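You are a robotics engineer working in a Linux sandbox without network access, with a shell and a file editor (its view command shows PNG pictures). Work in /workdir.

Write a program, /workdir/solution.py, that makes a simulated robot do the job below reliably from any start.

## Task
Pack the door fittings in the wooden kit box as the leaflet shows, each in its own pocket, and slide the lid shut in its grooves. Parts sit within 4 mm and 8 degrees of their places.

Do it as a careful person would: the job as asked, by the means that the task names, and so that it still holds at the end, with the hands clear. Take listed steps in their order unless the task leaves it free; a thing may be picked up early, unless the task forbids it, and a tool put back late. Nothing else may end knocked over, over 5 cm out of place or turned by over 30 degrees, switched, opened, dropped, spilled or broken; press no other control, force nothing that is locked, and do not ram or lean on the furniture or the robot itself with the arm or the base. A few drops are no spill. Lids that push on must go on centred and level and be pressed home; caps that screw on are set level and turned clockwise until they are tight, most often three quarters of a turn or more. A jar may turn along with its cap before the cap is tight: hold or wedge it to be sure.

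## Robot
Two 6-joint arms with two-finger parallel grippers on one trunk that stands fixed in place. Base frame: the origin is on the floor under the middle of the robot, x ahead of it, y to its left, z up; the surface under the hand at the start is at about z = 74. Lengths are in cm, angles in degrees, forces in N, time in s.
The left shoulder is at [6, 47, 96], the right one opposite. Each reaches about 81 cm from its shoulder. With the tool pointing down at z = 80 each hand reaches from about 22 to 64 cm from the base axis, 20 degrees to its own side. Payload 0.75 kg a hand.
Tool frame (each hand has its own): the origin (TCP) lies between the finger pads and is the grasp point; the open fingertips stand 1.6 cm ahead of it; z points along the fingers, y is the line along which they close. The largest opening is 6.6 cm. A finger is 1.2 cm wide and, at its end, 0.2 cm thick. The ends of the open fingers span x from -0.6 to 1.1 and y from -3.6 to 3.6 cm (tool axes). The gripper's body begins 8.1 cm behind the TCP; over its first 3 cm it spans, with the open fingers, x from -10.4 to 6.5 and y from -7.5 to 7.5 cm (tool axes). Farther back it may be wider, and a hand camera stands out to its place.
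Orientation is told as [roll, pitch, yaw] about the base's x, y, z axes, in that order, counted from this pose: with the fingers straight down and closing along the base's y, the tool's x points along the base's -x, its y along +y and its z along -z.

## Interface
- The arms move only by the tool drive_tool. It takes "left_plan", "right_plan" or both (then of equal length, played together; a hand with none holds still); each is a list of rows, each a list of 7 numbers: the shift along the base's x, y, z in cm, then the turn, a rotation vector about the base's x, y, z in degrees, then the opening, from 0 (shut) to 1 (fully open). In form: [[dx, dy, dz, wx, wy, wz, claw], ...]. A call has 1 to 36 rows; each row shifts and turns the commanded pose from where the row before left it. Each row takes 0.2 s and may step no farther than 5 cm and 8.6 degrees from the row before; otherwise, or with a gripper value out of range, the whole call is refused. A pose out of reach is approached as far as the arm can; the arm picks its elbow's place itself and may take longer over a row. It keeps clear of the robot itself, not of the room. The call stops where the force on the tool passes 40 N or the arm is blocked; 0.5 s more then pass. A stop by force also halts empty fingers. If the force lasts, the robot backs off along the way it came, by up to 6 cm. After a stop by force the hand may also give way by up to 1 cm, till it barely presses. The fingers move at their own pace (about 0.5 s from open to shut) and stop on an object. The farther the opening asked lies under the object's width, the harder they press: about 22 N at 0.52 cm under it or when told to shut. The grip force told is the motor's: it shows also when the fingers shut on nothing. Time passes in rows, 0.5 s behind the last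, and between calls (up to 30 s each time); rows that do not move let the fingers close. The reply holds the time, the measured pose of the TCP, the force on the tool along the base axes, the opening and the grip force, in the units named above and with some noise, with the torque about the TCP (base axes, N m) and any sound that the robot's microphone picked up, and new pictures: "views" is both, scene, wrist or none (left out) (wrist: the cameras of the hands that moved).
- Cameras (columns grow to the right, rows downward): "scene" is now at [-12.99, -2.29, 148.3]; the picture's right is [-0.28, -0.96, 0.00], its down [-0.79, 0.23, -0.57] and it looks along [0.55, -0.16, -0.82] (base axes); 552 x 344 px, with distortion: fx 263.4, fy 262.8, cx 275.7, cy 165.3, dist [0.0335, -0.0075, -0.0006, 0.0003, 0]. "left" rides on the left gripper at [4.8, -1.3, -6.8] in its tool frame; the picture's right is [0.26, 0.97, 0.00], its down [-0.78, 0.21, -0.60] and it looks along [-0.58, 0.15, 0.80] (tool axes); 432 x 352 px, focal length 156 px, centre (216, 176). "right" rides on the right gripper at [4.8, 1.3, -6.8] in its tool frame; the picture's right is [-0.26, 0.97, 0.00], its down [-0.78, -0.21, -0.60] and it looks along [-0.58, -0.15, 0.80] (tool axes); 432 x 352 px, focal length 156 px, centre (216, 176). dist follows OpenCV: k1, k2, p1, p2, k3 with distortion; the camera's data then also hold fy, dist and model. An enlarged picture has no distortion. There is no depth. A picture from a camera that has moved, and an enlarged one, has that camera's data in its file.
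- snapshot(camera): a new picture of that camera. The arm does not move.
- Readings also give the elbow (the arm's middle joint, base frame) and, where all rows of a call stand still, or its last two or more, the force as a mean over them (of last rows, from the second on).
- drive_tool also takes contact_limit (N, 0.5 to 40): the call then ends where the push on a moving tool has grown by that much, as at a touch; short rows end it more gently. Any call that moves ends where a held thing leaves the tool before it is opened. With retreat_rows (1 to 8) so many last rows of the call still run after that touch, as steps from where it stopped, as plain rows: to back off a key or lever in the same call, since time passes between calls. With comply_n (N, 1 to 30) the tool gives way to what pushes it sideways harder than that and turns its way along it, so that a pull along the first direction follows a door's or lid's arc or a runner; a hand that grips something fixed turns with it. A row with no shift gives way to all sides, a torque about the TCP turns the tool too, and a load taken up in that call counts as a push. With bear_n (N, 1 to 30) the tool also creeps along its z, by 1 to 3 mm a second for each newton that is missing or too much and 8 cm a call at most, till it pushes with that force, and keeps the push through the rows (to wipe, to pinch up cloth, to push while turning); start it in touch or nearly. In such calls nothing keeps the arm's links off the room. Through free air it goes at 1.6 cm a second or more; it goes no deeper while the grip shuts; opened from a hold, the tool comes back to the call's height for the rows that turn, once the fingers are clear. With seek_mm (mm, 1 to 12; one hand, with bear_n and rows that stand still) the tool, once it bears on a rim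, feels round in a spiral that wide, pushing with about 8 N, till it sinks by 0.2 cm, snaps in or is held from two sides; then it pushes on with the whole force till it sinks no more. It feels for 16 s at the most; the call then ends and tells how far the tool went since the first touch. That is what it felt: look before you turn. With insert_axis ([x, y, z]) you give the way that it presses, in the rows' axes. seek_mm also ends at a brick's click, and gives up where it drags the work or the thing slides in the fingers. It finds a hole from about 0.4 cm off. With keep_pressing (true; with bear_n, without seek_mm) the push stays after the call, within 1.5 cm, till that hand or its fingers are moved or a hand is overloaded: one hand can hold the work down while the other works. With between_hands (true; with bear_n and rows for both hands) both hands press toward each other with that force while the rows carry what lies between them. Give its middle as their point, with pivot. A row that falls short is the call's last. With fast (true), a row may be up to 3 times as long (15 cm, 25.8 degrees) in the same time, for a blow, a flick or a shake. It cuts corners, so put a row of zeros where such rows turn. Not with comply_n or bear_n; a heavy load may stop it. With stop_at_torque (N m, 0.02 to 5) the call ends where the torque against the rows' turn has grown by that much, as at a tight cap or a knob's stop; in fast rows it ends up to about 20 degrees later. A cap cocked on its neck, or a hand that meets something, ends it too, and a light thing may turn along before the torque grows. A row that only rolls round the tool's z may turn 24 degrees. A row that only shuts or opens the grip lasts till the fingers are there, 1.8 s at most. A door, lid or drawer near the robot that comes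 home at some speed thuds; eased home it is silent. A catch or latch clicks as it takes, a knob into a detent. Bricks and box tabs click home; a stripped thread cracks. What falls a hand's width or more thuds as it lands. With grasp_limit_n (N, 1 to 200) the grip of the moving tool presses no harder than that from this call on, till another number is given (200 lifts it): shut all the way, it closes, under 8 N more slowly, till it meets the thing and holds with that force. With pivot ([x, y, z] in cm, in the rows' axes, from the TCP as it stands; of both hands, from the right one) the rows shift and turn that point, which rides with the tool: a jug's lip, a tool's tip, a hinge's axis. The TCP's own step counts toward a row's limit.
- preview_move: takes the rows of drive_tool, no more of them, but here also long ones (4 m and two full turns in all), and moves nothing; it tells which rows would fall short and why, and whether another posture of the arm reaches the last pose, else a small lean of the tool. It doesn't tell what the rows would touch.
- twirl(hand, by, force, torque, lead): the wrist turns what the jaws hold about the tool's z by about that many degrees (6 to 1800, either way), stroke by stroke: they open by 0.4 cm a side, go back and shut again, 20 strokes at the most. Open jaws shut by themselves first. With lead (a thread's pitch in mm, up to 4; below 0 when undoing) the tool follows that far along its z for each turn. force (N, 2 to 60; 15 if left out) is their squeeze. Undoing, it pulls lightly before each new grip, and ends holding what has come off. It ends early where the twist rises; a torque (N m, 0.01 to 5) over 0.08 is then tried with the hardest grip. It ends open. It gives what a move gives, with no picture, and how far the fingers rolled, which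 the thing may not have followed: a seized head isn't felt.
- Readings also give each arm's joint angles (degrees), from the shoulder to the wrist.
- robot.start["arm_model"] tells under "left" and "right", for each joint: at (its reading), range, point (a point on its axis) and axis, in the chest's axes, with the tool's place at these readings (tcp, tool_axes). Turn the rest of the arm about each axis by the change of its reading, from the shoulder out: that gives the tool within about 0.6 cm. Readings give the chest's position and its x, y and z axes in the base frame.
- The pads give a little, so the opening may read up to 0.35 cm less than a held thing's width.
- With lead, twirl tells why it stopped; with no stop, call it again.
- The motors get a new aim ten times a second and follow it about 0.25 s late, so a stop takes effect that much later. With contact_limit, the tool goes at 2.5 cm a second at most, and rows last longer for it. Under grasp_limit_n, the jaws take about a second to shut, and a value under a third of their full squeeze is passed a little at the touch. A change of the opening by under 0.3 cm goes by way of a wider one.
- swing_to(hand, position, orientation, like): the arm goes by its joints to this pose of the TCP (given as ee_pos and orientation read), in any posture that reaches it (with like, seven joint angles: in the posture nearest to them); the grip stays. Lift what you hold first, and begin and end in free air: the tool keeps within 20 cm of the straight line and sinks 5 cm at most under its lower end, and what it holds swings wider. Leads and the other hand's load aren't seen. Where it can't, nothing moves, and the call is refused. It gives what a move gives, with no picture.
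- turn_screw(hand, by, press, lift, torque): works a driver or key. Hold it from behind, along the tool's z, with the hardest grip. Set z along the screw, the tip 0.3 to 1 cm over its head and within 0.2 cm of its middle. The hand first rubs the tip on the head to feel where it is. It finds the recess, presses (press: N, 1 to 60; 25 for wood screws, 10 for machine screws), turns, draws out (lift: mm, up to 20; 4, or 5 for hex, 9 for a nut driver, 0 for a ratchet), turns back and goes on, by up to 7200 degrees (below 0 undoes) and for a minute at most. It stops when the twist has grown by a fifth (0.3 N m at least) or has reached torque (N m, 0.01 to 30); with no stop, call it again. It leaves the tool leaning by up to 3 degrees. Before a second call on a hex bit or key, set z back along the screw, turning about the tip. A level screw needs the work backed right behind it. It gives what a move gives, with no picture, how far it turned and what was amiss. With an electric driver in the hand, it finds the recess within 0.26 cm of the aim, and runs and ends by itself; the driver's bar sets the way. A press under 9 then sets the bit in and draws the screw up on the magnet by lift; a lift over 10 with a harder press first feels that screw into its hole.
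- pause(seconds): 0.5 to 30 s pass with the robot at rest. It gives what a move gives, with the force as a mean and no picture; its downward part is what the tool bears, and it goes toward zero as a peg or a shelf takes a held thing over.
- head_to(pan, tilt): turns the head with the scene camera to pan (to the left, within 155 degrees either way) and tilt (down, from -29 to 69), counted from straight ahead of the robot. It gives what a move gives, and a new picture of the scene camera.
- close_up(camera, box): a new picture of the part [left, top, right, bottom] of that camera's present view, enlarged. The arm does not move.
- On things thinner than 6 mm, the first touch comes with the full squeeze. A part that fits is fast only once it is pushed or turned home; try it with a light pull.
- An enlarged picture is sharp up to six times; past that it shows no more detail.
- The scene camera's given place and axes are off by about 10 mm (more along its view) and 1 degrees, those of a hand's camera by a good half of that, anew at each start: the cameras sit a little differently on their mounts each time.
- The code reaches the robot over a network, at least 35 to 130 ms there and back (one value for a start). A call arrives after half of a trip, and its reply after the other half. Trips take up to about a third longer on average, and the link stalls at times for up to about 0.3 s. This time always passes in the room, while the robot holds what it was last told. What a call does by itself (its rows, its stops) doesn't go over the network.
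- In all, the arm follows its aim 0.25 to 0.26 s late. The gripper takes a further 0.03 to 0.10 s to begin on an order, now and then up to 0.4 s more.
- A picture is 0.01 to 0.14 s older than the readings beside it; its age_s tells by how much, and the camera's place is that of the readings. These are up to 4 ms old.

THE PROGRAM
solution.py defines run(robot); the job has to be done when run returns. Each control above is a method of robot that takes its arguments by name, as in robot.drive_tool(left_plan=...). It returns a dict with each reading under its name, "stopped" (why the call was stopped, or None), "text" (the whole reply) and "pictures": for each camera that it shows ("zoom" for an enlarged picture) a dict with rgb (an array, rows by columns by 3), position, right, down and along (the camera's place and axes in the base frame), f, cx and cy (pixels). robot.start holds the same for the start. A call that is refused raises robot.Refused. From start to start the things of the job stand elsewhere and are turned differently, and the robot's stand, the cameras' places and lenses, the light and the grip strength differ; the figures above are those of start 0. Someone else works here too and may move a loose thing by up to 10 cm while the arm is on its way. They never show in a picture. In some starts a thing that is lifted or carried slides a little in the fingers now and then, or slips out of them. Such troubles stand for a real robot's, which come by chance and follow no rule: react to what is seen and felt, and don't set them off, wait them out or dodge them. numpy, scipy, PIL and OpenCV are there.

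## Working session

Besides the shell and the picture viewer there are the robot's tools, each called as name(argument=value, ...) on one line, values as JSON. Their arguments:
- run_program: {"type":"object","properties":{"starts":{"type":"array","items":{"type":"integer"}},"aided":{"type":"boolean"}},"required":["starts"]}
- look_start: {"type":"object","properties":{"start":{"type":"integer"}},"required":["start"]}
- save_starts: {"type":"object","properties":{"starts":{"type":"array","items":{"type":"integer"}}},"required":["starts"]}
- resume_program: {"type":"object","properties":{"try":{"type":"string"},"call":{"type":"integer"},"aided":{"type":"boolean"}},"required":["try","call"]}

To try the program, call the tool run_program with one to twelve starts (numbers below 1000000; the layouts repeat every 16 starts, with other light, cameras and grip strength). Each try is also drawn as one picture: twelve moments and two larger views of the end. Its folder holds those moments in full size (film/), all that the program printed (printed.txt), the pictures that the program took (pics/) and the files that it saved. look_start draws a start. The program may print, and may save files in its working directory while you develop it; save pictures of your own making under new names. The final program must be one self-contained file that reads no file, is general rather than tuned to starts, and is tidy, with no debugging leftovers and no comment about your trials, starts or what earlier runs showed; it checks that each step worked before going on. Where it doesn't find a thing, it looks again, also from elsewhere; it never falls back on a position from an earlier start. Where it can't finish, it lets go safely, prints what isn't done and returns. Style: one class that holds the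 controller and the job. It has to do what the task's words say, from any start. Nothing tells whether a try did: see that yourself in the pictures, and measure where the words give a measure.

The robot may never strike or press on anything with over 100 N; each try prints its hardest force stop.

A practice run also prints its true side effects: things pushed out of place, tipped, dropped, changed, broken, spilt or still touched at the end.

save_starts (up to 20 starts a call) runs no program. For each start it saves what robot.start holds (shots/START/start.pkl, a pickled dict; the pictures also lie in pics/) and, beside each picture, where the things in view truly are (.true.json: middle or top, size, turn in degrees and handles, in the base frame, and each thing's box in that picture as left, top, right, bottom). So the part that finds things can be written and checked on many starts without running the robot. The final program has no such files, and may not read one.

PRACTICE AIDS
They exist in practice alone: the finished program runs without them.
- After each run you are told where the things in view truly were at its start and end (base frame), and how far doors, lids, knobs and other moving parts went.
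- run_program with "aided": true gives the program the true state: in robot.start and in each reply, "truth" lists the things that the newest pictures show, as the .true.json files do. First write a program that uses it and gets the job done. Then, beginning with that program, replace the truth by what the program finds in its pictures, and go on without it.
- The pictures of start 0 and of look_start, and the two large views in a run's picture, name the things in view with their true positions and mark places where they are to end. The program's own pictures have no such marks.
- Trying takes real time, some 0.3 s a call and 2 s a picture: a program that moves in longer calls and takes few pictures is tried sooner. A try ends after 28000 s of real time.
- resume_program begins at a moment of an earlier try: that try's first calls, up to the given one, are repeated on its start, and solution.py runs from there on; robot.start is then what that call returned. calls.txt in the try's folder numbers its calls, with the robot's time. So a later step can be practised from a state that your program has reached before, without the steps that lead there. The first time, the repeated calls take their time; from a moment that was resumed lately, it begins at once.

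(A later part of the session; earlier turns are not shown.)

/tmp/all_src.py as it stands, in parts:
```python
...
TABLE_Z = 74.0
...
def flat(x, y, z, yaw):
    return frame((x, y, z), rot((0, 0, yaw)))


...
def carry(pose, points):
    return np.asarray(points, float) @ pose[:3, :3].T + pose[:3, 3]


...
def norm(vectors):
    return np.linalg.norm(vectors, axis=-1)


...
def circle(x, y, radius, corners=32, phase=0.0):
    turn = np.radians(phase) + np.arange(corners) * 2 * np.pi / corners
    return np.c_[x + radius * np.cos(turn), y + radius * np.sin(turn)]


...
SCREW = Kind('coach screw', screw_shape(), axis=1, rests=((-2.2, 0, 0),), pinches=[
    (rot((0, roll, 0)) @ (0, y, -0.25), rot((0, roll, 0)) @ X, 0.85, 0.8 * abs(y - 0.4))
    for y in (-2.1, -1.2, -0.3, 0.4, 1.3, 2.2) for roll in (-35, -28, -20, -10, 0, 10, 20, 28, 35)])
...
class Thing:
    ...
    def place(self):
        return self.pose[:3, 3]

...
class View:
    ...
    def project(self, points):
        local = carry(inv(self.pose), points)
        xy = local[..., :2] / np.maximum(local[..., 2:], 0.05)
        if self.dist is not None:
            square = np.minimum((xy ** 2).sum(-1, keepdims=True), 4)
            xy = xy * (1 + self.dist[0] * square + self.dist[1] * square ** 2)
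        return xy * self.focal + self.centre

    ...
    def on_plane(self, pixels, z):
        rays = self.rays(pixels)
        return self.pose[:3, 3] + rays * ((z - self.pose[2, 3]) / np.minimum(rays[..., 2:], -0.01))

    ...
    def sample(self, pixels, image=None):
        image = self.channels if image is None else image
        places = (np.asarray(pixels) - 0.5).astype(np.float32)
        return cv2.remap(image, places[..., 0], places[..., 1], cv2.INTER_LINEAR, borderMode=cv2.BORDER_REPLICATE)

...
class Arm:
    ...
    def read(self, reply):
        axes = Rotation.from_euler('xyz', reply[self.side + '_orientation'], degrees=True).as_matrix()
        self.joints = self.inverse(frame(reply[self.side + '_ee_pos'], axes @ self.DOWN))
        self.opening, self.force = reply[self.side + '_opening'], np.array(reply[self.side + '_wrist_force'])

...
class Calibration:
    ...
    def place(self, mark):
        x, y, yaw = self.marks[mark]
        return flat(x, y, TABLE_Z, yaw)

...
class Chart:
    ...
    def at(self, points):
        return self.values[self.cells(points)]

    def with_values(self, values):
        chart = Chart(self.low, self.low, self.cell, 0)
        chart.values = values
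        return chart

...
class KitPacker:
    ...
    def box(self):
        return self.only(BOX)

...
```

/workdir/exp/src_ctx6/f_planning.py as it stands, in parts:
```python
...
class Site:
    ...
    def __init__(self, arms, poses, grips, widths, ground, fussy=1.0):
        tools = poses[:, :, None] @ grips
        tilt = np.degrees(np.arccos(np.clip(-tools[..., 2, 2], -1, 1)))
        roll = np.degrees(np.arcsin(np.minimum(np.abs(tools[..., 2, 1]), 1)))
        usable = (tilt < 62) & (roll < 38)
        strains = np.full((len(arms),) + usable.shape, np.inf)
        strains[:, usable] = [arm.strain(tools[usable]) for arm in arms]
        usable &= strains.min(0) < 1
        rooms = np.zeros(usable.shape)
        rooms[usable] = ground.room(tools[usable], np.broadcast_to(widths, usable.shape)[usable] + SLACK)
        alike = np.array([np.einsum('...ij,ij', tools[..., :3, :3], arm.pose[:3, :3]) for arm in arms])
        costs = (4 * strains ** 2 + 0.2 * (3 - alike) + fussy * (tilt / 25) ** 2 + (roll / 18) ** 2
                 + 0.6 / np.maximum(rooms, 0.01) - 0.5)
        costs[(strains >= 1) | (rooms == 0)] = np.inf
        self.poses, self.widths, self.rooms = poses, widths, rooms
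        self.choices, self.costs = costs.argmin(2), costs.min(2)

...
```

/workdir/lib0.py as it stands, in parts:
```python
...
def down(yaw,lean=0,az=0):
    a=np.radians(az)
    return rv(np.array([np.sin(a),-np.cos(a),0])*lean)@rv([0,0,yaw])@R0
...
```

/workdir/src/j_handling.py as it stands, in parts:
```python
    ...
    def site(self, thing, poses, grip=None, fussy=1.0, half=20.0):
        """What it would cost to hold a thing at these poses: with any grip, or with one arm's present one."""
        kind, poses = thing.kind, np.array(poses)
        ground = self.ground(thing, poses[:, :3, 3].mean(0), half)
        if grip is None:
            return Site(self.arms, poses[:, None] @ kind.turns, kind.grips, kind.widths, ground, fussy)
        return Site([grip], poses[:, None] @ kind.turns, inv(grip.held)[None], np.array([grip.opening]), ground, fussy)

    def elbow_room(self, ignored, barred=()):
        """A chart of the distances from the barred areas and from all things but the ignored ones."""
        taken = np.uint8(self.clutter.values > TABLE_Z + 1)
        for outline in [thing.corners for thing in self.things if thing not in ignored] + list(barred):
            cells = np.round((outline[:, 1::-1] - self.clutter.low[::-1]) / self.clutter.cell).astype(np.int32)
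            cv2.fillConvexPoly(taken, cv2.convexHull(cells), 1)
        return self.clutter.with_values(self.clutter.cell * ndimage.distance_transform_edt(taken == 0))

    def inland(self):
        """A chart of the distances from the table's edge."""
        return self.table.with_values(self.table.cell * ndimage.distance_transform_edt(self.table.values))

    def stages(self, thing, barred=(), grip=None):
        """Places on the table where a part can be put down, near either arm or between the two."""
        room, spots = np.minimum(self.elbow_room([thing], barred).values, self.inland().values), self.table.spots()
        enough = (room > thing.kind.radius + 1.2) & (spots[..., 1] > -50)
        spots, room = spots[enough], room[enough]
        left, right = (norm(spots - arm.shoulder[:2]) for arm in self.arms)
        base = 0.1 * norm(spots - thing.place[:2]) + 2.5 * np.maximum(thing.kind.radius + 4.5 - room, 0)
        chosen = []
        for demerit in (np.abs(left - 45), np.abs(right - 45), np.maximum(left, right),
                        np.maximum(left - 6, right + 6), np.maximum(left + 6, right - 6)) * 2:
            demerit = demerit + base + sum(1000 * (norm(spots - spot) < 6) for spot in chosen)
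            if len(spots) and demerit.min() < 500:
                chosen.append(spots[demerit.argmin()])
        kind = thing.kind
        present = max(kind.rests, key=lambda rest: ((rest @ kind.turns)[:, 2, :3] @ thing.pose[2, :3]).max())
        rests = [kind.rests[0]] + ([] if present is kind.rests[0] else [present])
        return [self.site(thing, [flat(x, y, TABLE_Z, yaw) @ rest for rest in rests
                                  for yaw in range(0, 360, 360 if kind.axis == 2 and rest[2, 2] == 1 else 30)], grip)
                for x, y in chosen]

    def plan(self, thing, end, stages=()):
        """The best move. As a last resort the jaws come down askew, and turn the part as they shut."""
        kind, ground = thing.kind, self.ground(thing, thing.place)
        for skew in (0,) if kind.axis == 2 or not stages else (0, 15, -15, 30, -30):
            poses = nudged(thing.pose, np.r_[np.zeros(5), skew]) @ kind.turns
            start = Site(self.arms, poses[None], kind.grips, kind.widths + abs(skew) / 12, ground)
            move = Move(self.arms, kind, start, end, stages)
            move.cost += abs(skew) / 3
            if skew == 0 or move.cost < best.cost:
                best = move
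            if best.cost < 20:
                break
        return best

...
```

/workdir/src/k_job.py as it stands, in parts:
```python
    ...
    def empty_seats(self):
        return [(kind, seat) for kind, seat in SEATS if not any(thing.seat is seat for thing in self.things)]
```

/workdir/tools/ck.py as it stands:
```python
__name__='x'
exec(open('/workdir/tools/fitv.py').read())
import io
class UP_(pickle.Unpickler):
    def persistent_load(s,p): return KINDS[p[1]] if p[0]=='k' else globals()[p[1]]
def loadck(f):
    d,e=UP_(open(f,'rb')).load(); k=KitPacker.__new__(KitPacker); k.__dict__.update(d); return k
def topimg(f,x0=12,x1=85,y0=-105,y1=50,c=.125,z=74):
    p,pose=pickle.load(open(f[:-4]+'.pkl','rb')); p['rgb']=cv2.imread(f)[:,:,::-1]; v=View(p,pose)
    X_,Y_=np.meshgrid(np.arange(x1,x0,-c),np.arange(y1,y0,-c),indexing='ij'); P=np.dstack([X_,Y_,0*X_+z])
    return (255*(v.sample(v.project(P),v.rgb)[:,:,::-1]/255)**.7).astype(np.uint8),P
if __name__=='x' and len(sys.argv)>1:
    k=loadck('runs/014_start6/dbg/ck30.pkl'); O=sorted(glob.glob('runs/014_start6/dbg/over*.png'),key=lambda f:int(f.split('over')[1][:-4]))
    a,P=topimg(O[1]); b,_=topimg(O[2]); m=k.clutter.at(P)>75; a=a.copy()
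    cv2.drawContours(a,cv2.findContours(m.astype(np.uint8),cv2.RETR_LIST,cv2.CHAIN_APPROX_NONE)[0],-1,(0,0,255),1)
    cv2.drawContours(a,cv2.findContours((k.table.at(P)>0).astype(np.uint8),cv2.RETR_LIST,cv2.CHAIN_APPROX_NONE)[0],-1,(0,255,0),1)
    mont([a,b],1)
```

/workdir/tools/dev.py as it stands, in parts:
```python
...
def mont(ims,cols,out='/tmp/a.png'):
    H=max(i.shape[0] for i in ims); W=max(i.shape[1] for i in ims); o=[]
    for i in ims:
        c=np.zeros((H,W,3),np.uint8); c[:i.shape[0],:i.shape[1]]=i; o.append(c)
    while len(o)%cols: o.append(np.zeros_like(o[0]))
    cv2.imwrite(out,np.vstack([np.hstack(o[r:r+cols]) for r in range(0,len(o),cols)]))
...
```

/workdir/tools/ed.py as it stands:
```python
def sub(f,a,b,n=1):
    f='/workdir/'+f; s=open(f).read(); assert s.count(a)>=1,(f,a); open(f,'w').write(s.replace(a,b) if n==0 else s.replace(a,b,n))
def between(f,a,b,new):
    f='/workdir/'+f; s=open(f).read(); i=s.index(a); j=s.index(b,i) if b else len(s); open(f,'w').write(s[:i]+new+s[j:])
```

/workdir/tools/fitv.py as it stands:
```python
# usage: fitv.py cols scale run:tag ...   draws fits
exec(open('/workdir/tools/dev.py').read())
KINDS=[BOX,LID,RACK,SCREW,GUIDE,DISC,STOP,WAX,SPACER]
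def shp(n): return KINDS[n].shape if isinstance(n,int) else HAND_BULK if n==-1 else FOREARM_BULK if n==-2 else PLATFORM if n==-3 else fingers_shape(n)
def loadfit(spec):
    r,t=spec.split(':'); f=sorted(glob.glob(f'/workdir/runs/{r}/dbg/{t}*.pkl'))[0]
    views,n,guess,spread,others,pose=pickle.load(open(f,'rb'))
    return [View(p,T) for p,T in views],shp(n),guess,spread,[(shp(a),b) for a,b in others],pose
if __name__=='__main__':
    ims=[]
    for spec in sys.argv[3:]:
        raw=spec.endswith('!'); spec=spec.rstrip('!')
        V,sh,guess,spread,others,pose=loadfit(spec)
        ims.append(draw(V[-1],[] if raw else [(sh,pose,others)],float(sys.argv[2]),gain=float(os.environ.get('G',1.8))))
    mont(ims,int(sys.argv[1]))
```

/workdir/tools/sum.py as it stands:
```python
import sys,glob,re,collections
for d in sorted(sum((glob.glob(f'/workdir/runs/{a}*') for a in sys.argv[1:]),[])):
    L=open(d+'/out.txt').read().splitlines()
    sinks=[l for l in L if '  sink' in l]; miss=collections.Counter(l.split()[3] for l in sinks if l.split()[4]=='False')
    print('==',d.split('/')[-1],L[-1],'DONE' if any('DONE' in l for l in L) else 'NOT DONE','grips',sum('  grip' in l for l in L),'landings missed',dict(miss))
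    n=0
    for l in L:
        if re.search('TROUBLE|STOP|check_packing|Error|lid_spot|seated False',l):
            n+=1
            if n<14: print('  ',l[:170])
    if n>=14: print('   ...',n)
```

```bash
cd /workdir; python3 tools/sum.py 026 | grep -v lid_spot | cut -c1-165; sed -n '/CK.*lid/,$p' runs/026_start9/out.txt | grep -v '    fit' | cut -c1-190
```

```text
== 026_start2 [779 1500] END real 1543 cpu 171 DONE grips 43 landings missed {'screw': 4, 'disc': 1, 'stop': 2, 'spacer': 1}
   [71 211] TROUBLE the box is not where it was in ['make_room', 'shift_box', 'take', 'sight']
   [128 323] TROUBLE there is no way to grip the coach screw in ['persist', 'pack', 'pack', 'take']
   [142 356] TROUBLE the screw rest is not where it was in ['pack', 'take', 'sight_neighbours', 'sight']
   [184 454] TROUBLE the screw rest is not where it was in ['pack', 'take', 'sight_neighbours', 'sight']
   [194 474] TROUBLE the screw rest is not where it was in ['pack', 'take', 'sight_neighbours', 'sight']
   [226 528] TROUBLE the screw rest is not where it was in ['pack', 'take', 'sight_neighbours', 'sight']
   [237 548] TROUBLE the coach screw lies badly in the fingers in ['pack', 'pack', 'insert', 'aim_at']
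   [264 599] TROUBLE the screw rest is not where it was in ['pack', 'take', 'sight_neighbours', 'sight']
   [278 624] TROUBLE the coach screw lies badly in the fingers in ['pack', 'pack', 'insert', 'aim_at']
   ... 24
== 026_start4 [388 755] END real 865 cpu 86 DONE grips 20 landings missed {'stop': 2, 'spacer': 5}
   [304 605] TROUBLE the wall spacer is not where it was in ['pack', 'take', 'sight_neighbours', 'sight']
   [323 636] TROUBLE the wall spacer is not where it was in ['pack', 'pack', 'take', 'sight']
   [358 694]   check_packing empty 0 TRUE-OFF ['coach screw [-0.04 -0.01  0.  ] tilt 30']
== 026_start5 [423 793] END real 926 cpu 89 DONE grips 21 landings missed {'screw': 3, 'stop': 4, 'spacer': 4}
   [122 288] TROUBLE the coach screw is not where it was in ['pack', 'pack', 'take', 'sight']
   [159 352]   inspect coach screw seated False TRUE [-0.04 -0.02  0.  ] yaw 0 tilt 0
   [394 735]   check_packing empty 0 TRUE-OFF ['coach screw [0.03 0.14 0.  ] tilt 30', 'coach screw [-0.07  0.11  0.  ] tilt 30']
== 026_start7 [346 673] END real 796 cpu 76 DONE grips 18 landings missed {'guide': 2, 'disc': 1, 'spacer': 1}
   [315 606]   check_packing empty 0 TRUE-OFF ['coach screw [-0.04  0.04  0.  ] tilt 30']
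== 026_start8 [777 1369] END real 1572 cpu 151 NOT DONE grips 43 landings missed {'screw': 18, 'stop': 2, 'spacer': 7}
   [188 405] TROUBLE the coach screw does not find its pocket in ['persist', 'pack', 'pack', 'insert']
   [441 812]   check_packing empty 0 TRUE-OFF ['coach screw [-0.15  0.1   0.  ] tilt 30']
   [492 884] TROUBLE the lid does not find its grooves in ['persist', 'close_lid', 'close_lid', 'thread_lid']
   [524 936] TROUBLE the lid is not where it was in ['lead_lid', 'g', 'watch_lid', 'measure']
   [584 1017] TROUBLE the lid sticks in its grooves in ['work', 'persist', 'close_lid', 'close_lid']
   [626 1094] TROUBLE the box does not come along in ['persist', 'close_lid', 'close_lid', 'shift_box']
   [663 1161] TROUBLE the box does not come along in ['persist', 'close_lid', 'close_lid', 'shift_box']
   [701 1229] TROUBLE the box does not come along in ['persist', 'close_lid', 'close_lid', 'shift_box']
   ... 15
== 026_start9 [384 712] END real 825 cpu 90 DONE grips 20 landings missed {'disc': 2, 'spacer': 2}
   [250 503]   STOP stopped in row 11 (left hand): the held thing left the tool; the commanded pose is now the measured one
   [250 503] TROUBLE stopped in row 11 (left hand): the held thing left the tool; the commanded pose is now the measured one in ['pack', 'insert', 'travel', 'follow'
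   [338 636]   check_packing empty 0 TRUE-OFF []
[338 636] CK 338 lid
[341 651]   settle miss(tool) [ 0.07 -0.    0.03] [ 0.15 -0.06 -0.33]
[342 652]   grip box at [35.61  3.7  74.  ] right cost 1.4 tilt 9 final True op 2.6->0.86 held-plan [ 0.06  0.   -0.    0.    0.05  0.  ]
[348 665]   settle miss(tool) [-0.04  0.02  0.08] [-0.26 -0.09 -0.  ]
[349 666]   grip lid at [ 31.34 -33.03  74.  ] right cost 2.3 tilt 10 final True op 3.3->1.53 held-plan [ 0.02  0.    0.04  0.   -0.06  0.  ]
[351 672]   watch_lid nose [ 0.37 -0.22  0.66] rot [-0.93  4.25 -1.72] box [46.52 -1.63] -87.1 TRUE [ 0.06 -0.85  0.83] -1.0 4
[353 674]   watch_lid nose [ 0.11 -0.69  0.65] rot [-0.09 -0.13 -0.42] box [46.52 -1.63] -87.1 TRUE [-0.03 -0.74  0.73] -1.0 1
[355 676]   watch_lid nose [-0.3   0.75  0.23] rot [-0.4  -0.6   2.35] box [46.55 -1.58] -87.3 TRUE [0.29 0.86 0.33] 3.0 1
[357 678]   watch_lid nose [ 0.26 -0.63  0.19] rot [ 0.02 -0.8   0.11] box [46.56 -1.58] -87.3 TRUE [ 0.51 -0.65  0.23] 1.0 1
[359 679]   watch_lid nose [ 0.24 -0.62  0.19] rot [ 0.27 -0.38  0.36] box [46.55 -1.59] -87.3 TRUE [ 0.51 -0.65  0.23] 1.0 1
[361 681]   watch_lid nose [ 0.14 -0.68  0.61] rot [ 0.05 -0.69  0.31] box [46.57 -1.58] -87.3 TRUE [ 0.31 -0.64  0.73] 1.0 2
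[363 683]   watch_lid nose [-0.94  0.75  0.86] rot [-0.19 -0.12  3.51] box [46.55 -1.57] -87.3 TRUE [-0.21  0.89  1.03] 4.0 1
[365 685]   watch_lid nose [-0.06 -0.75  0.88] rot [-0.07 -0.09 -0.05] box [46.56 -1.59] -87.3 TRUE [ 0.1  -0.73  1.03] 1.0 1
[367 686]   watch_lid nose [-0.04 -0.77  0.9 ] rot [ 0.06 -0.46 -0.16] box [46.56 -1.58] -87.3 TRUE [ 0.1  -0.73  1.03] 1.0 1
[369 688]   watch_lid nose [-0.07 -0.79  1.04] rot [-0.34 -0.07 -0.17] box [46.56 -1.59] -87.3 TRUE [ 0.1  -0.73  1.23] 0.0 1
[371 690]   watch_lid nose [-0.33  1.52  1.46] rot [0.21 0.07 1.22] box [46.58 -1.57] -87.4 TRUE [0.03 1.68 1.53] 2.0 1
[373 692]   watch_lid nose [-0.52  1.69  0.84] rot [-1.02  0.46  1.6 ] box [46.57 -1.58] -87.4 TRUE [-0.16  1.89  1.13] 2.0 1
[375 694]   watch_lid nose [-0.57  4.28  0.78] rot [-0.73  0.73  1.6 ] box [46.56 -1.57] -87.5 TRUE [-0.23  4.39  1.03] 2.0 1
[377 697]   watch_lid nose [-0.44 10.92  0.  ] rot [-0.   -0.    0.43] box [46.58 -1.59] -87.3 TRUE [-0.3  10.71  0.73] 3.0 3
[379 700]   watch_lid nose [-0.52 17.9   0.  ] rot [-0.    0.   -0.06] box [46.56 -1.61] -87.4 TRUE [-0.55 17.43  0.93] 2.0 3
[384 712]   watch_lid nose [-0.6  17.88  0.  ] rot [ 0.   -0.   -0.22] box [46.57 -1.61] -87.4 TRUE [-0.54 17.53  0.73] 2.0 3
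[384 712] DONE
[384 712] END real 825 cpu 90
```

```bash
cd /workdir; sed -n '/CK.*lid/,$p' runs/026_start8/out.txt | grep -E 'watch_lid|TROUBLE|grip' | sed 's/  */ /g; s/watch_lid//; s/box \[.*TRUE/T/' | cut -c1-120 | head -62; for s in 2 4 5 7; do echo == $s; sed -n '/CK.*lid/,$p' runs/026_start$s/out.txt | grep -E 'watch_lid|TROUBLE' | sed 's/  */ /g; s/watch_lid//; s/box \[.*TRUE/T/' | cut -c1-120 | head -5; done
```

```text
[445 827] grip box at [35.9 -2.83 74. ] right cost 0.9 tilt 9 final True op 2.6->0.88 held-plan [-0.08 0. 0.04 0. -0.03 
[452 842] grip lid at [ 32.92 -42.74 74. ] right cost 0.9 tilt 10 final True op 3.3->1.54 held-plan [ 0.04 0. -0.08 0. 0
[454 848]  nose [0.7 0.21 0.62] rot [-0.02 -0.38 -1.79] T [ 0.23 -0.82 0.63] -1.0 0
[456 850]  nose [ 0.54 -1.28 0.55] rot [-0.02 -0.45 -1.48] T [ 0.12 -1.22 0.63] -2.0 0
[458 852]  nose [-1.05 0.94 0.58] rot [-0.11 -0.2 4.38] T [-0.5 1.11 0.63] 4.0 0
[460 854]  nose [-0.17 -0.75 0.5 ] rot [-0.1 -0.13 0.43] T [-0.26 -0.7 0.53] 0.0 1
[462 856]  nose [-0.18 -0.75 0.46] rot [-0.21 -1.01 0.33] T [-0.26 -0.7 0.53] 0.0 1
[464 858]  nose [-0.1 -0.14 0.86] rot [ 0.15 -0.06 -0.04] T [-0.27 -0.8 0.93] 0.0 1
[466 860]  nose [-0.23 0.95 1.18] rot [0.48 0.49 0.48] T [-0.3 1. 1.13] 0.0 1
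[468 862]  nose [-0.14 -0.72 0.95] rot [-0.19 0.05 0.34] T [-0.16 -0.71 1.03] 0.0 1
[470 863]  nose [-0.1 -0.2 0.94] rot [-0.22 0.3 0.22] T [-0.16 -0.71 1.03] 0.0 1
[472 865]  nose [ 0.38 -0.01 1.08] rot [-0.16 0.23 -1.53] T [-0.07 -0.91 1.23] -1.0 0
[474 867]  nose [-0.36 0.54 1.48] rot [0.65 0.2 1.31] T [-0.32 0.6 1.43] 1.0 1
[476 869]  nose [ 0.29 -0.1 1.24] rot [-0.33 0.18 -1.53] T [-0.17 -0.81 1.33] 0.0 0
[478 870]  nose [ 0.31 -0.11 1.22] rot [-0.43 0.09 -1.57] T [-0.17 -0.81 1.33] 0.0 0
[480 872]  nose [ 0.37 -0.14 1.46] rot [ 0.07 0.12 -1.55] T [-0.07 -1.01 1.53] -1.0 1
[482 874]  nose [-0.72 0.41 1.8 ] rot [ 0.43 -0.04 2.61] T [-0.52 0.51 1.73] 2.0 1
[484 876]  nose [ 0.28 -0.19 1.53] rot [-0.11 0.2 -1.46] T [-0.26 -0.7 1.63] 0.0 1
[486 878]  nose [-0.15 -0.71 1.62] rot [ 0.34 -0.77 0.45] T [-0.26 -0.7 1.63] 0.0 1
[488 879]  nose [ 0.21 -0.26 1.71] rot [-0.09 0.1 -1.51] T [-0.26 -0.7 1.73] 0.0 0
[490 882]  nose [-0.54 1.05 2.12] rot [0.44 0.36 2.25] T [-0.3 1.2 2.03] 2.0 1
[492 884]  nose [-0.04 -0.75 1.85] rot [-0.2 0.01 0.45] T [-0.06 -0.71 1.93] 0.0 0
[492 884] TROUBLE the lid does not find its grooves in ['persist', 'close_lid', 'close_lid', 'thread_lid']
[508 918] grip lid at [ 33.43 -42.22 74. ] right cost 1.1 tilt 10 final True op 3.3->1.54 held-plan [-0.08 0. -0.09 0. -
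[510 923]  nose [0.52 0.2 0.78] rot [ 0.35 0.13 -1.57] T [ 0.13 -0.82 0.63] 0.0 1
[512 925]  nose [0.49 0.26 0.61] rot [ 0.24 0.09 -1.55] T [ 0.03 -1.01 0.63] -1.0 0
[514 927]  nose [-0.46 -0.16 0.56] rot [ 0.03 -0.22 1.65] T [-0.34 -0.1 0.53] 2.0 0
[516 929]  nose [-0.11 -0.78 0.41] rot [-0.29 -0.54 0.35] T [-0.17 -0.81 0.53] 0.0 0
[518 930]  nose [0.31 0.25 0.41] rot [-0.47 0.18 -1.54] T [-0.17 -0.81 0.53] 0.0 0
[520 932]  nose [0.49 0.12 0.79] rot [-0.16 -0.05 -1.55] T [ 0.02 -1.21 0.83] -2.0 1
[522 934]  nose [-0.79 -0.36 1.07] rot [0.24 0.21 2.44] T [-0.65 -0.29 1.03] 2.0 1
[524 936] TROUBLE the lid is not where it was in ['lead_lid', 'g', '', 'measure']
[540 969] grip lid at [ 33.21 -41.9 74. ] right cost 1.1 tilt 9 final True op 3.3->1.54 held-plan [ 0.03 0. -0.09 0. 0.0
[542 974]  nose [ 0.38 -0.02 0.68] rot [ 0.06 -0.56 -0.4 ] T [ 0.13 -0.92 0.73] -1.0 0
[544 976]  nose [ 0.39 -1.08 0.51] rot [-0.12 -0.33 -0.84] T [ 0.13 -1.02 0.53] -1.0 0
[546 979]  nose [-0.28 0.89 0.56] rot [0.23 0.12 2.58] T [0.2 0.99 0.53] 3.0 1
[548 981]  nose [0.19 0.17 0.41] rot [-0.37 -0.04 -1.17] T [ 0.06 -0.9 0.53] 1.0 1
[550 982]  nose [0.17 0.17 0.39] rot [-0.43 0.58 -0.88] T [ 0.06 -0.9 0.53] 1.0 1
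[552 984]  nose [ 0.18 -1.3 0.8 ] rot [ 0.29 -0.2 -0.73] T [ 0.16 -1.31 0.83] -1.0 1
[554 986]  nose [-0.95 0.74 0.96] rot [-0.2 -0.12 3.52] T [-0.4 0.9 1.03] 4.0 0
[556 989]  nose [ 0.14 -0.03 0.83] rot [-0.53 0.25 -1.02] T [-0.04 -1. 0.93] 0.0 0
[558 990]  nose [ 0.2 -0.02 0.81] rot [-0.51 -0.63 -1.43] T [-0.04 -1. 0.93] 0.0 0
[560 992]  nose [ 0.26 -0.12 1.21] rot [ 0.07 -0.09 -1.18] T [ 0.06 -1.4 1.33] -1.0 2
[562 994]  nose [-0.9 -0.37 1.41] rot [0.02 0.02 3.28] T [-0.42 -0.3 1.43] 3.0 1
[564 996]  nose [-0.21 -0.98 1.29] rot [0.06 0.04 0.62] T [-0.14 -0.9 1.33] 1.0 1
[566 998]  nose [-0.19 -0.94 1.29] rot [ 0.32 -1.33 0.35] T [-0.04 -1. 1.33] 1.0 1
[568 1000]  nose [ 0.15 -0.23 1.2 ] rot [-0.7 0.45 -0.95] T [-0.04 -1. 1.43] 0.0 1
[570 1002]  nose [-0.76 0.81 1.91] rot [ 0.76 -0.22 3.46] T [-0.2 0.9 1.83] 3.0 2
[572 1004]  nose [ 0.18 -0.32 1.6 ] rot [-0.1 0.58 -0.87] T [-0.03 -0.8 1.73] 1.0 1
[574 1005]  nose [-0.23 -0.81 1.75] rot [ 0.59 -0.98 0.79] T [-0.03 -0.8 1.73] 1.0 1
[576 1008]  nose [ 0.14 -0.39 1.77] rot [-0.04 -0.07 -1.16] T [-0.03 -0.6 1.83] 0.0 0
[578 1010]  nose [-0.21 1.51 2.01] rot [0.29 0.23 0.88] T [0.01 1.6 2.03] 1.0 0
[580 1012]  nose [-0.06 2.02 1.21] rot [-1.26 0.47 0.12] T [0.02 2.2 1.43] 0.0 1
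[582 1014]  nose [0.13 3.85 1.16] rot [-1.87 0.94 -4.47] T [-0.6 4.01 1.53] -5.0 2
[584 1017]  nose [-1.16 10.23 0.76] rot [0.39 0.83 0.11] T [-1.1 10.27 0.73] 1.0 3
[584 1017] TROUBLE the lid sticks in its grooves in ['work', 'persist', 'close_lid', 'close_lid']
[601 1053] grip box at [47.54 -8.02 74. ] right cost 0.1 tilt 0 final True op 2.6->0.88 held-plan [-0.05 0. 0. 0. 0.13 0
[608 1064] grip box at [47.55 -8.01 74. ] right cost 0.1 tilt 0 final True op 2.6->0.88 held-plan [ 0.13 0. -0.1 0. 0.24
[615 1076] grip box at [47.59 -8.02 74. ] right cost 0.1 tilt 0 final True op 2.6->0.88 held-plan [ 0.07 0. 0.07 0. -0.0
[622 1088] grip box at [47.62 -8.01 74. ] right cost 0.1 tilt 0 final True op 2.6->0.88 held-plan [ 0.17 0. -0.07 0. 0.1
[626 1094] TROUBLE the box does not come along in ['persist', 'close_lid', 'close_lid', 'shift_box']
[638 1120] grip box at [47.54 -8.01 74. ] right cost 0.1 tilt 0 final True op 2.6->0.88 held-plan [ 0.14 0. -0.19 0. 0.0
== 2
[730 1440]  nose [ 0.09 -0.15 0.81] rot [ 0.04 -0.11 -0.19] T [ 0.13 -0.92 0.83] 0.0 0
[732 1442]  nose [0.38 0.06 0.67] rot [ 0.05 0.17 -1.84] T [ 0.13 -1.02 0.63] 0.0 0
[734 1444]  nose [-0.32 0.45 0.31] rot [-0.15 -0.28 1.87] T [-0.02 0.59 0.33] 2.0 0
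[736 1446]  nose [-0.06 -0.84 0.28] rot [-0.19 -0.4 0.33] T [ 0.03 -0.91 0.33] 0.0 0
[738 1448]  nose [-0.02 -0.92 0.34] rot [-0.23 -0.23 0.24] T [ 0.03 -0.91 0.33] 0.0 0
== 4
[371 730]  nose [ 0.35 -1.14 0.63] rot [ 0.03 -0.59 -0.2 ] T [ 0.33 -1.02 0.63] 0.0 0
[373 732]  nose [-0.07 -0.5 0.65] rot [0.12 0.14 0.24] T [-0.05 -0.31 0.73] 0.0 0
[375 734]  nose [-0.09 1.89 0.67] rot [ 0.31 0.12 -0.04] T [-0.07 1.99 0.63] 0.0 0
[377 736]  nose [-0.1 2.05 -0.02] rot [-1.09 0.1 -0.06] T [-0.16 2.2 0.23] 0.0 1
[379 738]  nose [-0.1 4.56 -0.02] rot [-0.82 0.24 0.34] T [-0.07 4.69 0.13] 0.0 1
== 5
[406 768]  nose [ 0.31 -0.61 0.75] rot [ 0.24 -0.25 -0.79] T [ 0.07 -0.8 0.73] -1.0 0
[408 770]  nose [-0.01 -0.88 0.45] rot [-0.58 -0.22 0.49] T [-0.03 -0.8 0.53] 0.0 0
[410 772]  nose [0.03 1.75 0.78] rot [0.49 0.31 0.28] T [0.01 1.9 0.73] 0.0 1
[412 774]  nose [-0.07 2.02 0.05] rot [-0.92 0.02 0.19] T [-0.18 2.2 0.23] 0.0 1
[414 776]  nose [-0.07 4.52 -0. ] rot [-0.67 0.01 0.1 ] T [-0.14 4.7 0.13] 0.0 1
== 7
[329 648]  nose [-0.09 -1.13 0.88] rot [-0.15 -0.83 -0.08] T [-0.05 -1.04 0.93] 0.0 1
[331 650]  nose [ 0.04 -0.61 0.47] rot [-0.12 -0.35 0.24] T [ 0.09 -0.55 0.53] 0.0 1
[333 652]  nose [-0.11 1.97 0.7 ] rot [0.35 0.43 0.15] T [-0.03 2.06 0.63] 0.0 0
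[335 654]  nose [-0.12 2.02 0.01] rot [-1.19 0.46 0.22] T [-0.03 2.16 0.23] 0.0 1
[337 656]  nose [-0.12 4.58 -0.05] rot [-1.04 0.55 0.18] T [-0.04 4.77 0.13] 0.0 1
```

```bash
cd /workdir; grep -E 'fit (453|454|468|470)_' runs/026_start8/out.txt | cut -c1-110; ls runs/026_start8/pics | grep -E '^(453|454|470)'; G=1.1 python3 tools/fitv.py 2 1.25 $(grep -E 'fit 470_.*lid' runs/026_start8/out.txt | awk '{print "026_start8:"$4"! 026_start8:"$4}') $(grep -E 'fit 453_.*lid' runs/026_start8/out.txt | head -1| awk '{print "026_start8:"$4}')  $(grep -E 'fit 468_.*lid' runs/026_start8/out.txt | awk '{print "026_start8:"$4}')
```

```text
[453 848]     fit 453_442_lid 0.76 112 [ 0.02 -0.04 -0.12 -0.1  -0.03 -0.14]
[453 848]     fit 453_443_lid 0.79 110 [ 0.02 -0.26 -0.17  0.18  0.1  -0.31]
[454 848]     fit 454_444_lid 0.59 187 [ 1.08 -0.16  0.    0.28  0.02 -1.35]
[454 848]     fit 454_445_box 0.92 504 [ 0.03 -0.04  0.   -0.   -0.   -0.  ]
[468 862]     fit 468_460_lid 0.49 116 [ 0.02 -0.11 -0.01  0.1  -0.11 -0.47]
[468 862]     fit 468_461_box 0.93 494 [ 0.01  0.01  0.   -0.   -0.    0.01]
[470 863]     fit 470_464_lid 0.45 145 [ 0.56 -0.11 -0.01  0.13 -0.01 -0.31]
[470 863]     fit 470_465_box 0.93 491 [-0. -0.  0. -0. -0. -0.]
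453_left.json
453_left.png
454_zoom.json
454_zoom.png
470_left.json
470_left.png
```

View /tmp/a.png

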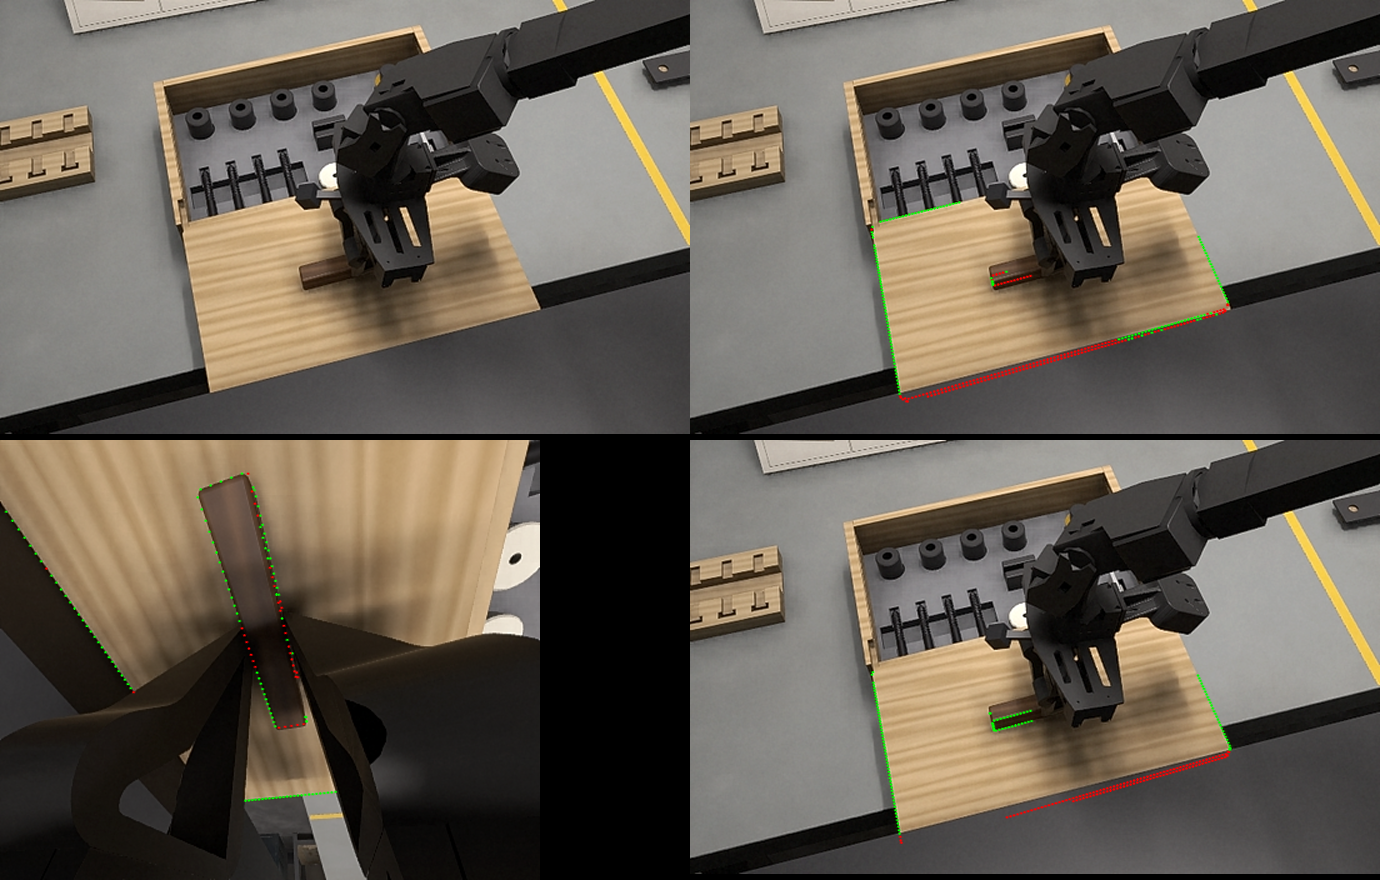

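```bash
cd /workdir
cat > /tmp/r.py <<'E'
__name__='x'
exec(open('/workdir/tools/fitv.py').read())
for s in (2,4,5,7,8,9):
    L=open(f'runs/026_start{s}/out.txt').read().split(' lid\n')[-1].splitlines(); i=[k for k,l in enumerate(L) if 'watch_lid' in l][0]
    V,sh,g,sp,o,pose=loadfit(f'026_start{s}:'+L[i-2].split()[3]); v=V[0]; out=[]
    for x in (-10,10):
        P=carry(g,np.c_[np.full(200,x),np.linspace(-3,-11,200),np.full(200,.6)]); px=v.project(P); w=v.sample(px[None])[0,:,1]; k=np.argmin(np.diff(cv2.blur(w[:,None],(1,5))[:,0]))
        out+=[P[k,0],v.on_plane(px[k],83.3)[0]]
    print(s,np.array(out),'tail',carry(g,(0,-8.9,0))[0].round(1),v.pose[:3,3])
E
python3 /tmp/r.py; grep -v -E '    fit|settle|sight_neigh|CK|sits|search|stock' runs/026_start2/out.txt | sed 's/  */ /g; s/held-plan.*//; s/ in \[.*//; s/hover.*//' | cut -c1-110 | sed -n 8,62p
```

```text
2 [19.19 18.09 19.14 18.08] tail 18.3 [-12.13  -1.46 148.77]
4 [18.31 17.11 18.62 17.5 ] tail 18.4 [-13.12  -3.41 148.97]
5 [18.9  17.78 18.99 17.95] tail 18.6 [-11.61  -2.37 149.93]
7 [18.67 17.6  18.81 17.86] tail 18.2 [-11.68  -1.94 147.53]
[58 176] grip track stop at [ 42.26 -36.61 75.8 ] right cost 0.1 tilt 2 final True op 4.1->2.38 
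[63 186] set_down [ 53.62 -47.12 75.8 ] -90
[63 186] lid_spot [ 36. -37.5] -114 inland 6.2 room 5.0
[66 196] grip lid at [ 41.11 -16.05 74. ] right cost 0.2 tilt 0 final True op 3.3->1.54 
[70 205] set_down [ 36. -37.5 74. ] -114
[71 211] TROUBLE the box is not where it was
[80 223] recover 
[84 244] grip box at [60.11 -6.75 74. ] right cost 1.5 tilt 20 final True op 2.6->0.88 
[98 275] grip coach screw at [58.57 18.89 76.29] left cost 8.6 tilt 28 final True op 1.7->0.77 
[105 289] sink screw True 3 
[111 294] inspect coach screw seated True TRUE [-0.14 0.03 0. ] yaw 0 tilt 20
[115 303] grip coach screw at [56.02 26.27 74.59] left cost 2.3 tilt 1 final True op 1.7->0.79 
[122 317] sink screw True 3 
[128 323] inspect coach screw seated True TRUE [ 0.06 -0.02 0. ] yaw 0 tilt 0
[128 323] TROUBLE there is no way to grip the coach screw
[134 337] drag coach screw [68.67 16.51 74.59]
[134 337] free_up coach screw [68.67 16.51 74.59]
[141 346] recover 
[146 362] grip coach screw at [69.33 23.04 74.59] left cost 43.9 tilt 38 final False op 1.9->0.77 
[152 373] set_down [56.62 1.62 74.59] 90
[158 395] grip coach screw at [56.84 1.32 74.59] right cost 24.8 tilt 41 final False op 1.7->0.79 
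[164 406] set_down [ 53.88 -33.38 74.59] 150
[168 415] grip coach screw at [ 54.17 -33.2 74.59] right cost 1.4 tilt 2 final True op 2.5->0.79 
[175 430] sink screw True 3 
[181 436] inspect coach screw seated True TRUE [-0.04 0.03 0. ] yaw 0 tilt 1
[187 460] grip coach screw at [68.94 14.65 74.59] left cost 48.6 tilt 32 final False op 1.9->0.81 
[193 470] set_down [72.12 20.38 74.59] 60
[198 480] grip coach screw at [72.56 20.23 74.59] left cost 33.5 tilt 37 final False op 1.9->0.77 
[204 489] set_down [72.12 20.38 74.59] 30
[208 497] grip coach screw at [72.31 20.32 74.59] left cost 32.4 tilt 37 final False op 1.9->0.77 
[214 506] set_down [72.12 20.38 74.59] 30
[219 516] grip coach screw at [72.34 20.1 74.59] left cost 31.8 tilt 37 final False op 1.9->0.77 
[225 524] set_down [71.88 20.38 74.59] 30
[230 534] grip coach screw at [72. 20.29 74.59] left cost 14.8 tilt 38 final True op 1.9->0.77 
[235 546] sink screw False 1 
[237 548] TROUBLE the coach screw lies badly in the fingers
[244 562] set_down [71.88 20.38 74.59] 30
[252 569] recover 
[257 586] grip coach screw at [72.58 19.97 74.59] left cost 33.4 tilt 38 final False op 1.9->0.79 
[263 596] set_down [71.88 20.12 74.59] 30
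[268 605] grip coach screw at [72.03 20.05 74.59] left cost 15.0 tilt 37 final True op 1.9->0.77 
[273 617] sink screw False 1 
[276 622] sink screw False 1 
[278 624] TROUBLE the coach screw lies badly in the fingers
[285 638] set_down [71.62 20.12 74.59] 30
[293 645] recover 
[298 662] grip coach screw at [72.18 19.72 74.59] left cost 31.8 tilt 37 final False op 1.9->0.77 
[304 671] set_down [71.62 20.38 74.59] 30
[309 681] grip coach screw at [71.64 20.33 74.59] left cost 13.7 tilt 38 final True op 1.9->0.77 
[315 694] sink screw False 2 
[317 696] TROUBLE the coach screw lies badly in the fingers
[324 710] set_down [71.88 20.38 74.59] 30
[332 718] recover 
[336 734] grip coach screw at [72.4 20.28 74.59] left cost 33.2 tilt 37 final False op 1.9->0.79 
[342 743] set_down [71.88 20.12 74.59] 30Traceback (most recent call last):
  File "/tmp/r.py", line 4, in <module>
    L=open(f'runs/026_start{s}/out.txt').read().split(' lid\n')[-1].splitlines(); i=[k for k,l in enumerate(L) if 'watch_lid' in l][0]
                                                                                    ~~~~~~~~~~~~~~~~~~~~~~~~~~~~~~~~~~~~~~~~~~~~~~~^^^
IndexError: list index out of range
```

```bash
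cd /workdir; ls runs/026_start2/dbg | grep -E '^ck|over.*png' | tr '\n' ' '; cat > tools/st.py <<'E'
import sys; A=sys.argv[1:]; sys.argv=sys.argv[:1]
exec(open('/workdir/tools/ck.py').read())
k=loadck(A[0]); im,P=topimg(A[1],20,80,-62,50,.125); im=im.copy(); px=lambda p:(int((50-p[1])*8),int((80-p[0])*8))
room=np.minimum(k.elbow_room([]).values,k.inland().values); m=k.table.with_values(room).at(P)>.1
cv2.drawContours(im,cv2.findContours(m.astype(np.uint8),cv2.RETR_LIST,cv2.CHAIN_APPROX_NONE)[0],-1,(0,0,255),1)
for th in k.things:
    if th.kind is SCREW and th.seat is None:
        t=time.time(); S=k.stages(th); seat=k.empty_seats()[0][1]; mv=k.plan(th,k.site(th,[k.box.pose@seat],fussy=2),S); print(th.place,round(mv.cost,1),mv.goal[:2,3],mv.final,[len(s.poses) for s in S],round(time.time()-t,1))
for s in S: cv2.circle(im,px(s.poses[0,0,:3,3]),6,(255,0,0),-1)
mont([im],1)
E
python3 tools/st.py runs/026_start2/dbg/ck181.pkl runs/026_start2/dbg/over141.png
```

```text
ck111.pkl ck128.pkl ck141.pkl ck181.pkl ck252.pkl ck293.pkl ck32.pkl ck332.pkl ck364.pkl ck397.pkl ck430.pkl ck463.pkl ck496.pkl ck514.pkl ck533.pkl ck549.pkl ck572.pkl ck589.pkl ck608.pkl ck632.pkl ck649.pkl ck666.pkl ck686.pkl ck717.pkl ck80.pkl ck94.pkl over141.png over252.png over293.png over32.png over332.png over364.png over397.png over430.png over463.png over496.png over7.png over80.png over94.png [69.03 14.73 74.59] 85.3 [72.12 20.38] False [12, 12, 12, 12, 12, 12, 12, 12, 12, 12] 1.1
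```

View /tmp/a.png

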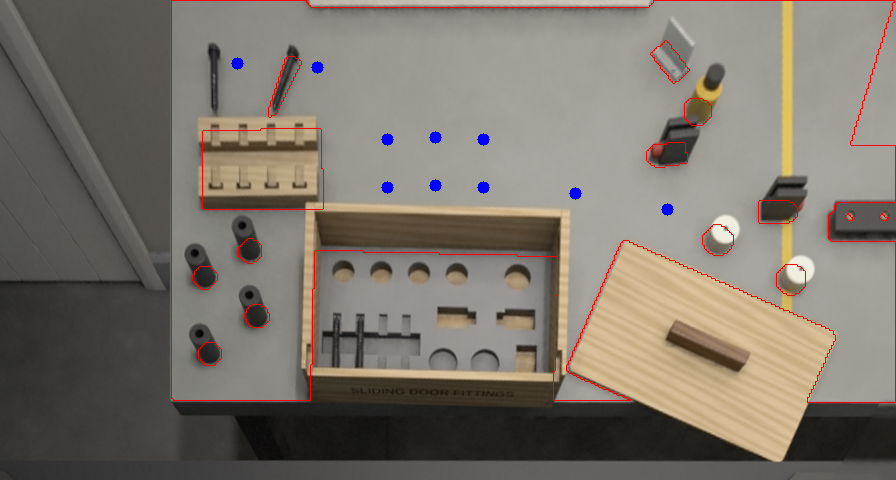

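```bash
cd /workdir; python3 - <<'E'
exec(open('/workdir/tools/ed.py').read())
between('src/j_handling.py',"    def stages(self","    def plan(self",'''    def free_spots(self, thing, room):
        """Spots with room for a part, near either arm or between the two: first roomy ones, then tight ones."""
        spots = room.spots()
        enough = (room.values > min(thing.kind.radius + 1.2, 3.0)) & (spots[..., 1] > -50)
        spots, cramp = spots[enough], np.maximum(6.5 - room.values[enough], 0)
        left, right = (norm(spots - arm.shoulder[:2]) for arm in self.arms)
        chosen = []
        for weight in (2.5, 0.5):
            for reach in (np.abs(left - 45), np.abs(right - 45), np.maximum(left, right),
                          np.maximum(left - 6, right + 6), np.maximum(left + 6, right - 6), left):
                demerit = (reach + weight * cramp + 0.1 * norm(spots - thing.place[:2])
                           + sum(1000 * (norm(spots - spot) < 3.5) for spot in chosen))
                if len(spots) and demerit.min() < 500:
                    chosen.append(spots[demerit.argmin()])
        return chosen

    def stages(self, thing, barred=(), grip=None):
        """Places on the table where a part can be put down."""
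        kind, sites = thing.kind, []
        room = self.table.with_values(np.minimum(self.elbow_room([thing], barred).values, self.inland().values))
        present = max(kind.rests, key=lambda rest: ((rest @ kind.turns)[:, 2, :3] @ thing.pose[2, :3]).max())
        rests = [kind.rests[0]] + ([] if present is kind.rests[0] else [present])
        for x, y in self.free_spots(thing, room):
            poses = [flat(x, y, TABLE_Z, yaw) @ rest for rest in rests
                     for yaw in range(0, 360, 360 if kind.axis == 2 and rest[2, 2] == 1 else 30)]
            poses = [pose for pose in poses if room.at(carry(pose, kind.shape.corners)).min() > 1.0]
            if poses:
                sites.append(self.site(thing, poses, grip))
        return sites

''')
sub('src/f_planning.py',"costs = (4 * strains ** 2 + 0.2","costs = (4 * strains ** 2 + 20 * np.maximum(strains - 0.8, 0) + 0.2")
sub('src/f_planning.py'," * (3 - alike) + fussy * (tilt / 25) ** 2 + (roll / 18) ** 2\n                 + 0.6"," * (3 - alike)\n                 + fussy * (tilt / 25) ** 2 + (roll / 18) ** 2 + 0.6")
E
python3 tools/st.py runs/026_start2/dbg/ck181.pkl runs/026_start2/dbg/over141.png; python3 tools/st.py runs/026_start2/dbg/ck141.pkl runs/026_start2/dbg/over141.png; grep -v -E '    fit|settle|sight_neigh|CK|search|stock' runs/026_start8/out.txt | sed 's/  */ /g; s/held-plan.*//; s/ in \[.*//; s/hover.*end//; s/rim.*lift//' | awk -F'[][ ]' '$2>105 && $2<200' | cut -c1-130
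```

```text
[69.03 14.73 74.59] 25.1 [34.88 15.88] False [9, 12, 12, 12, 12, 3, 3, 2, 4, 3, 3] 1.7
[69.23 23.09 74.59] 17.0 [35.44  7.77] True [7, 12, 12, 12, 12, 3, 3, 2, 4, 3, 3] 1.3
[69.15 14.54 74.59] 24.9 [34.88 15.88] False [7, 12, 12, 12, 12, 3, 3, 2, 4, 3, 3] 1.2
[107 274] grip coach screw at [46.52 29.68 74.59] left cost 0.7 tilt 2 final True op 2.1->0.8 
[113 285] sink screw False 2  [ 0.31 -0.43 0.6 -0.83 -0.16 0.02]  0.0 [0.03] Fz 5.4 tilt 1
[118 294] sink screw False 3  [ 0.18 -0.5 0.54 -0.64 -0.46 -0.36]  0.0 [0.04, -0.06] Fz -4.8 tilt 3
[123 302] sink screw True 3  [-0.01 -0.16 -0.06 -0.34 -0.34 0.06]  0.0 [0.52, 0.07] Fz -5.2 tilt 0
[125 303] sits True [ 0.06 -0.09 -0.08] 0
[129 309] sits True [ 0.08 0.02 -0.01] 0
[129 309] inspect coach screw seated True TRUE [0.02 0.02 0. ] yaw 0 tilt 0
[134 319] grip coach screw at [65.07 17.64 74.59] left cost 4.8 tilt 24 final True op 1.9->0.8 
[141 334] sink screw False 3  [ 0.16 0.02 0.33 0.46 -0.15 0.04]  0.0 [0.16, 0.11] Fz -4.8 tilt 9
[144 339] sink screw False 1  [ 0.09 -0.03 0.67 -0.03 -0.17 0.24]  0.0 [] Fz 5.2 tilt 9
[147 343] sink screw False 1  [ 0.16 -0.17 0.76 -0.4 -0.54 0. ]  0.0 [] Fz 6.3 tilt 10
[150 348] sink screw False 1  [ 0.24 -0.2 0.67 -0.44 0.01 0.12]  0.0 [] Fz 6.2 tilt 11
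[153 353] sink screw False 1  [ 0.08 -0.19 0.8 -0.28 -0.03 0.23]  0.0 [] Fz 5.6 tilt 10
[156 357] sink screw False 1  [ 0.14 -0.28 0.91 -0.4 -0.18 0.02]  0.0 [] Fz 3.3 tilt 10
[159 361] sink screw False 1  [ 0.05 -0.2 0.79 -0.9 -0.11 -0.02]  0.0 [] Fz 6.0 tilt 11
[162 366] sink screw False 1  [-0.08 0.03 0.65 -0.4 0.04 -0.19]  0.0 [] Fz 7.2 tilt 11
[167 374] sink screw False 3  [ 0.04 0.04 0.47 -0.28 0.05 0.71]  0.0 [0.0, 0.0] Fz -4.1 tilt 10
[170 379] sink screw False 1  [ 0.11 -0.2 0.74 -0.17 -0.09 0.16]  0.0 [] Fz 4.3 tilt 11
[173 383] sink screw False 1  [ 0.15 -0.14 0.78 -0.22 0.09 -0.1 ]  0.0 [] Fz 6.4 tilt 11
[176 388] sink screw False 1  [ 0.01 -0.22 0.82 -0.46 -0.15 -0.21]  0.0 [] Fz 6.9 tilt 12
[179 392] sink screw False 1  [ 0.08 -0.18 0.81 -0.44 0.07 0.21]  0.0 [] Fz 7.0 tilt 12
[182 396] sink screw False 1  [ 0.22 -0.37 0.81 -0.88 -0.38 -0.08]  0.0 [] Fz 7.1 tilt 12
[185 401] sink screw False 1  [ 0.17 -0.31 0.77 -0.81 -0.22 0.4 ]  0.0 [] Fz 5.7 tilt 12
[188 405] sink screw False 1  [ 0.1 -0.26 0.84 -0.55 -0.2 0.07]  0.0 [] Fz 3.8 tilt 12
[188 405] TROUBLE the coach screw does not find its pocket
[195 418] set_down [41.88 27.62 74.59] 0
```

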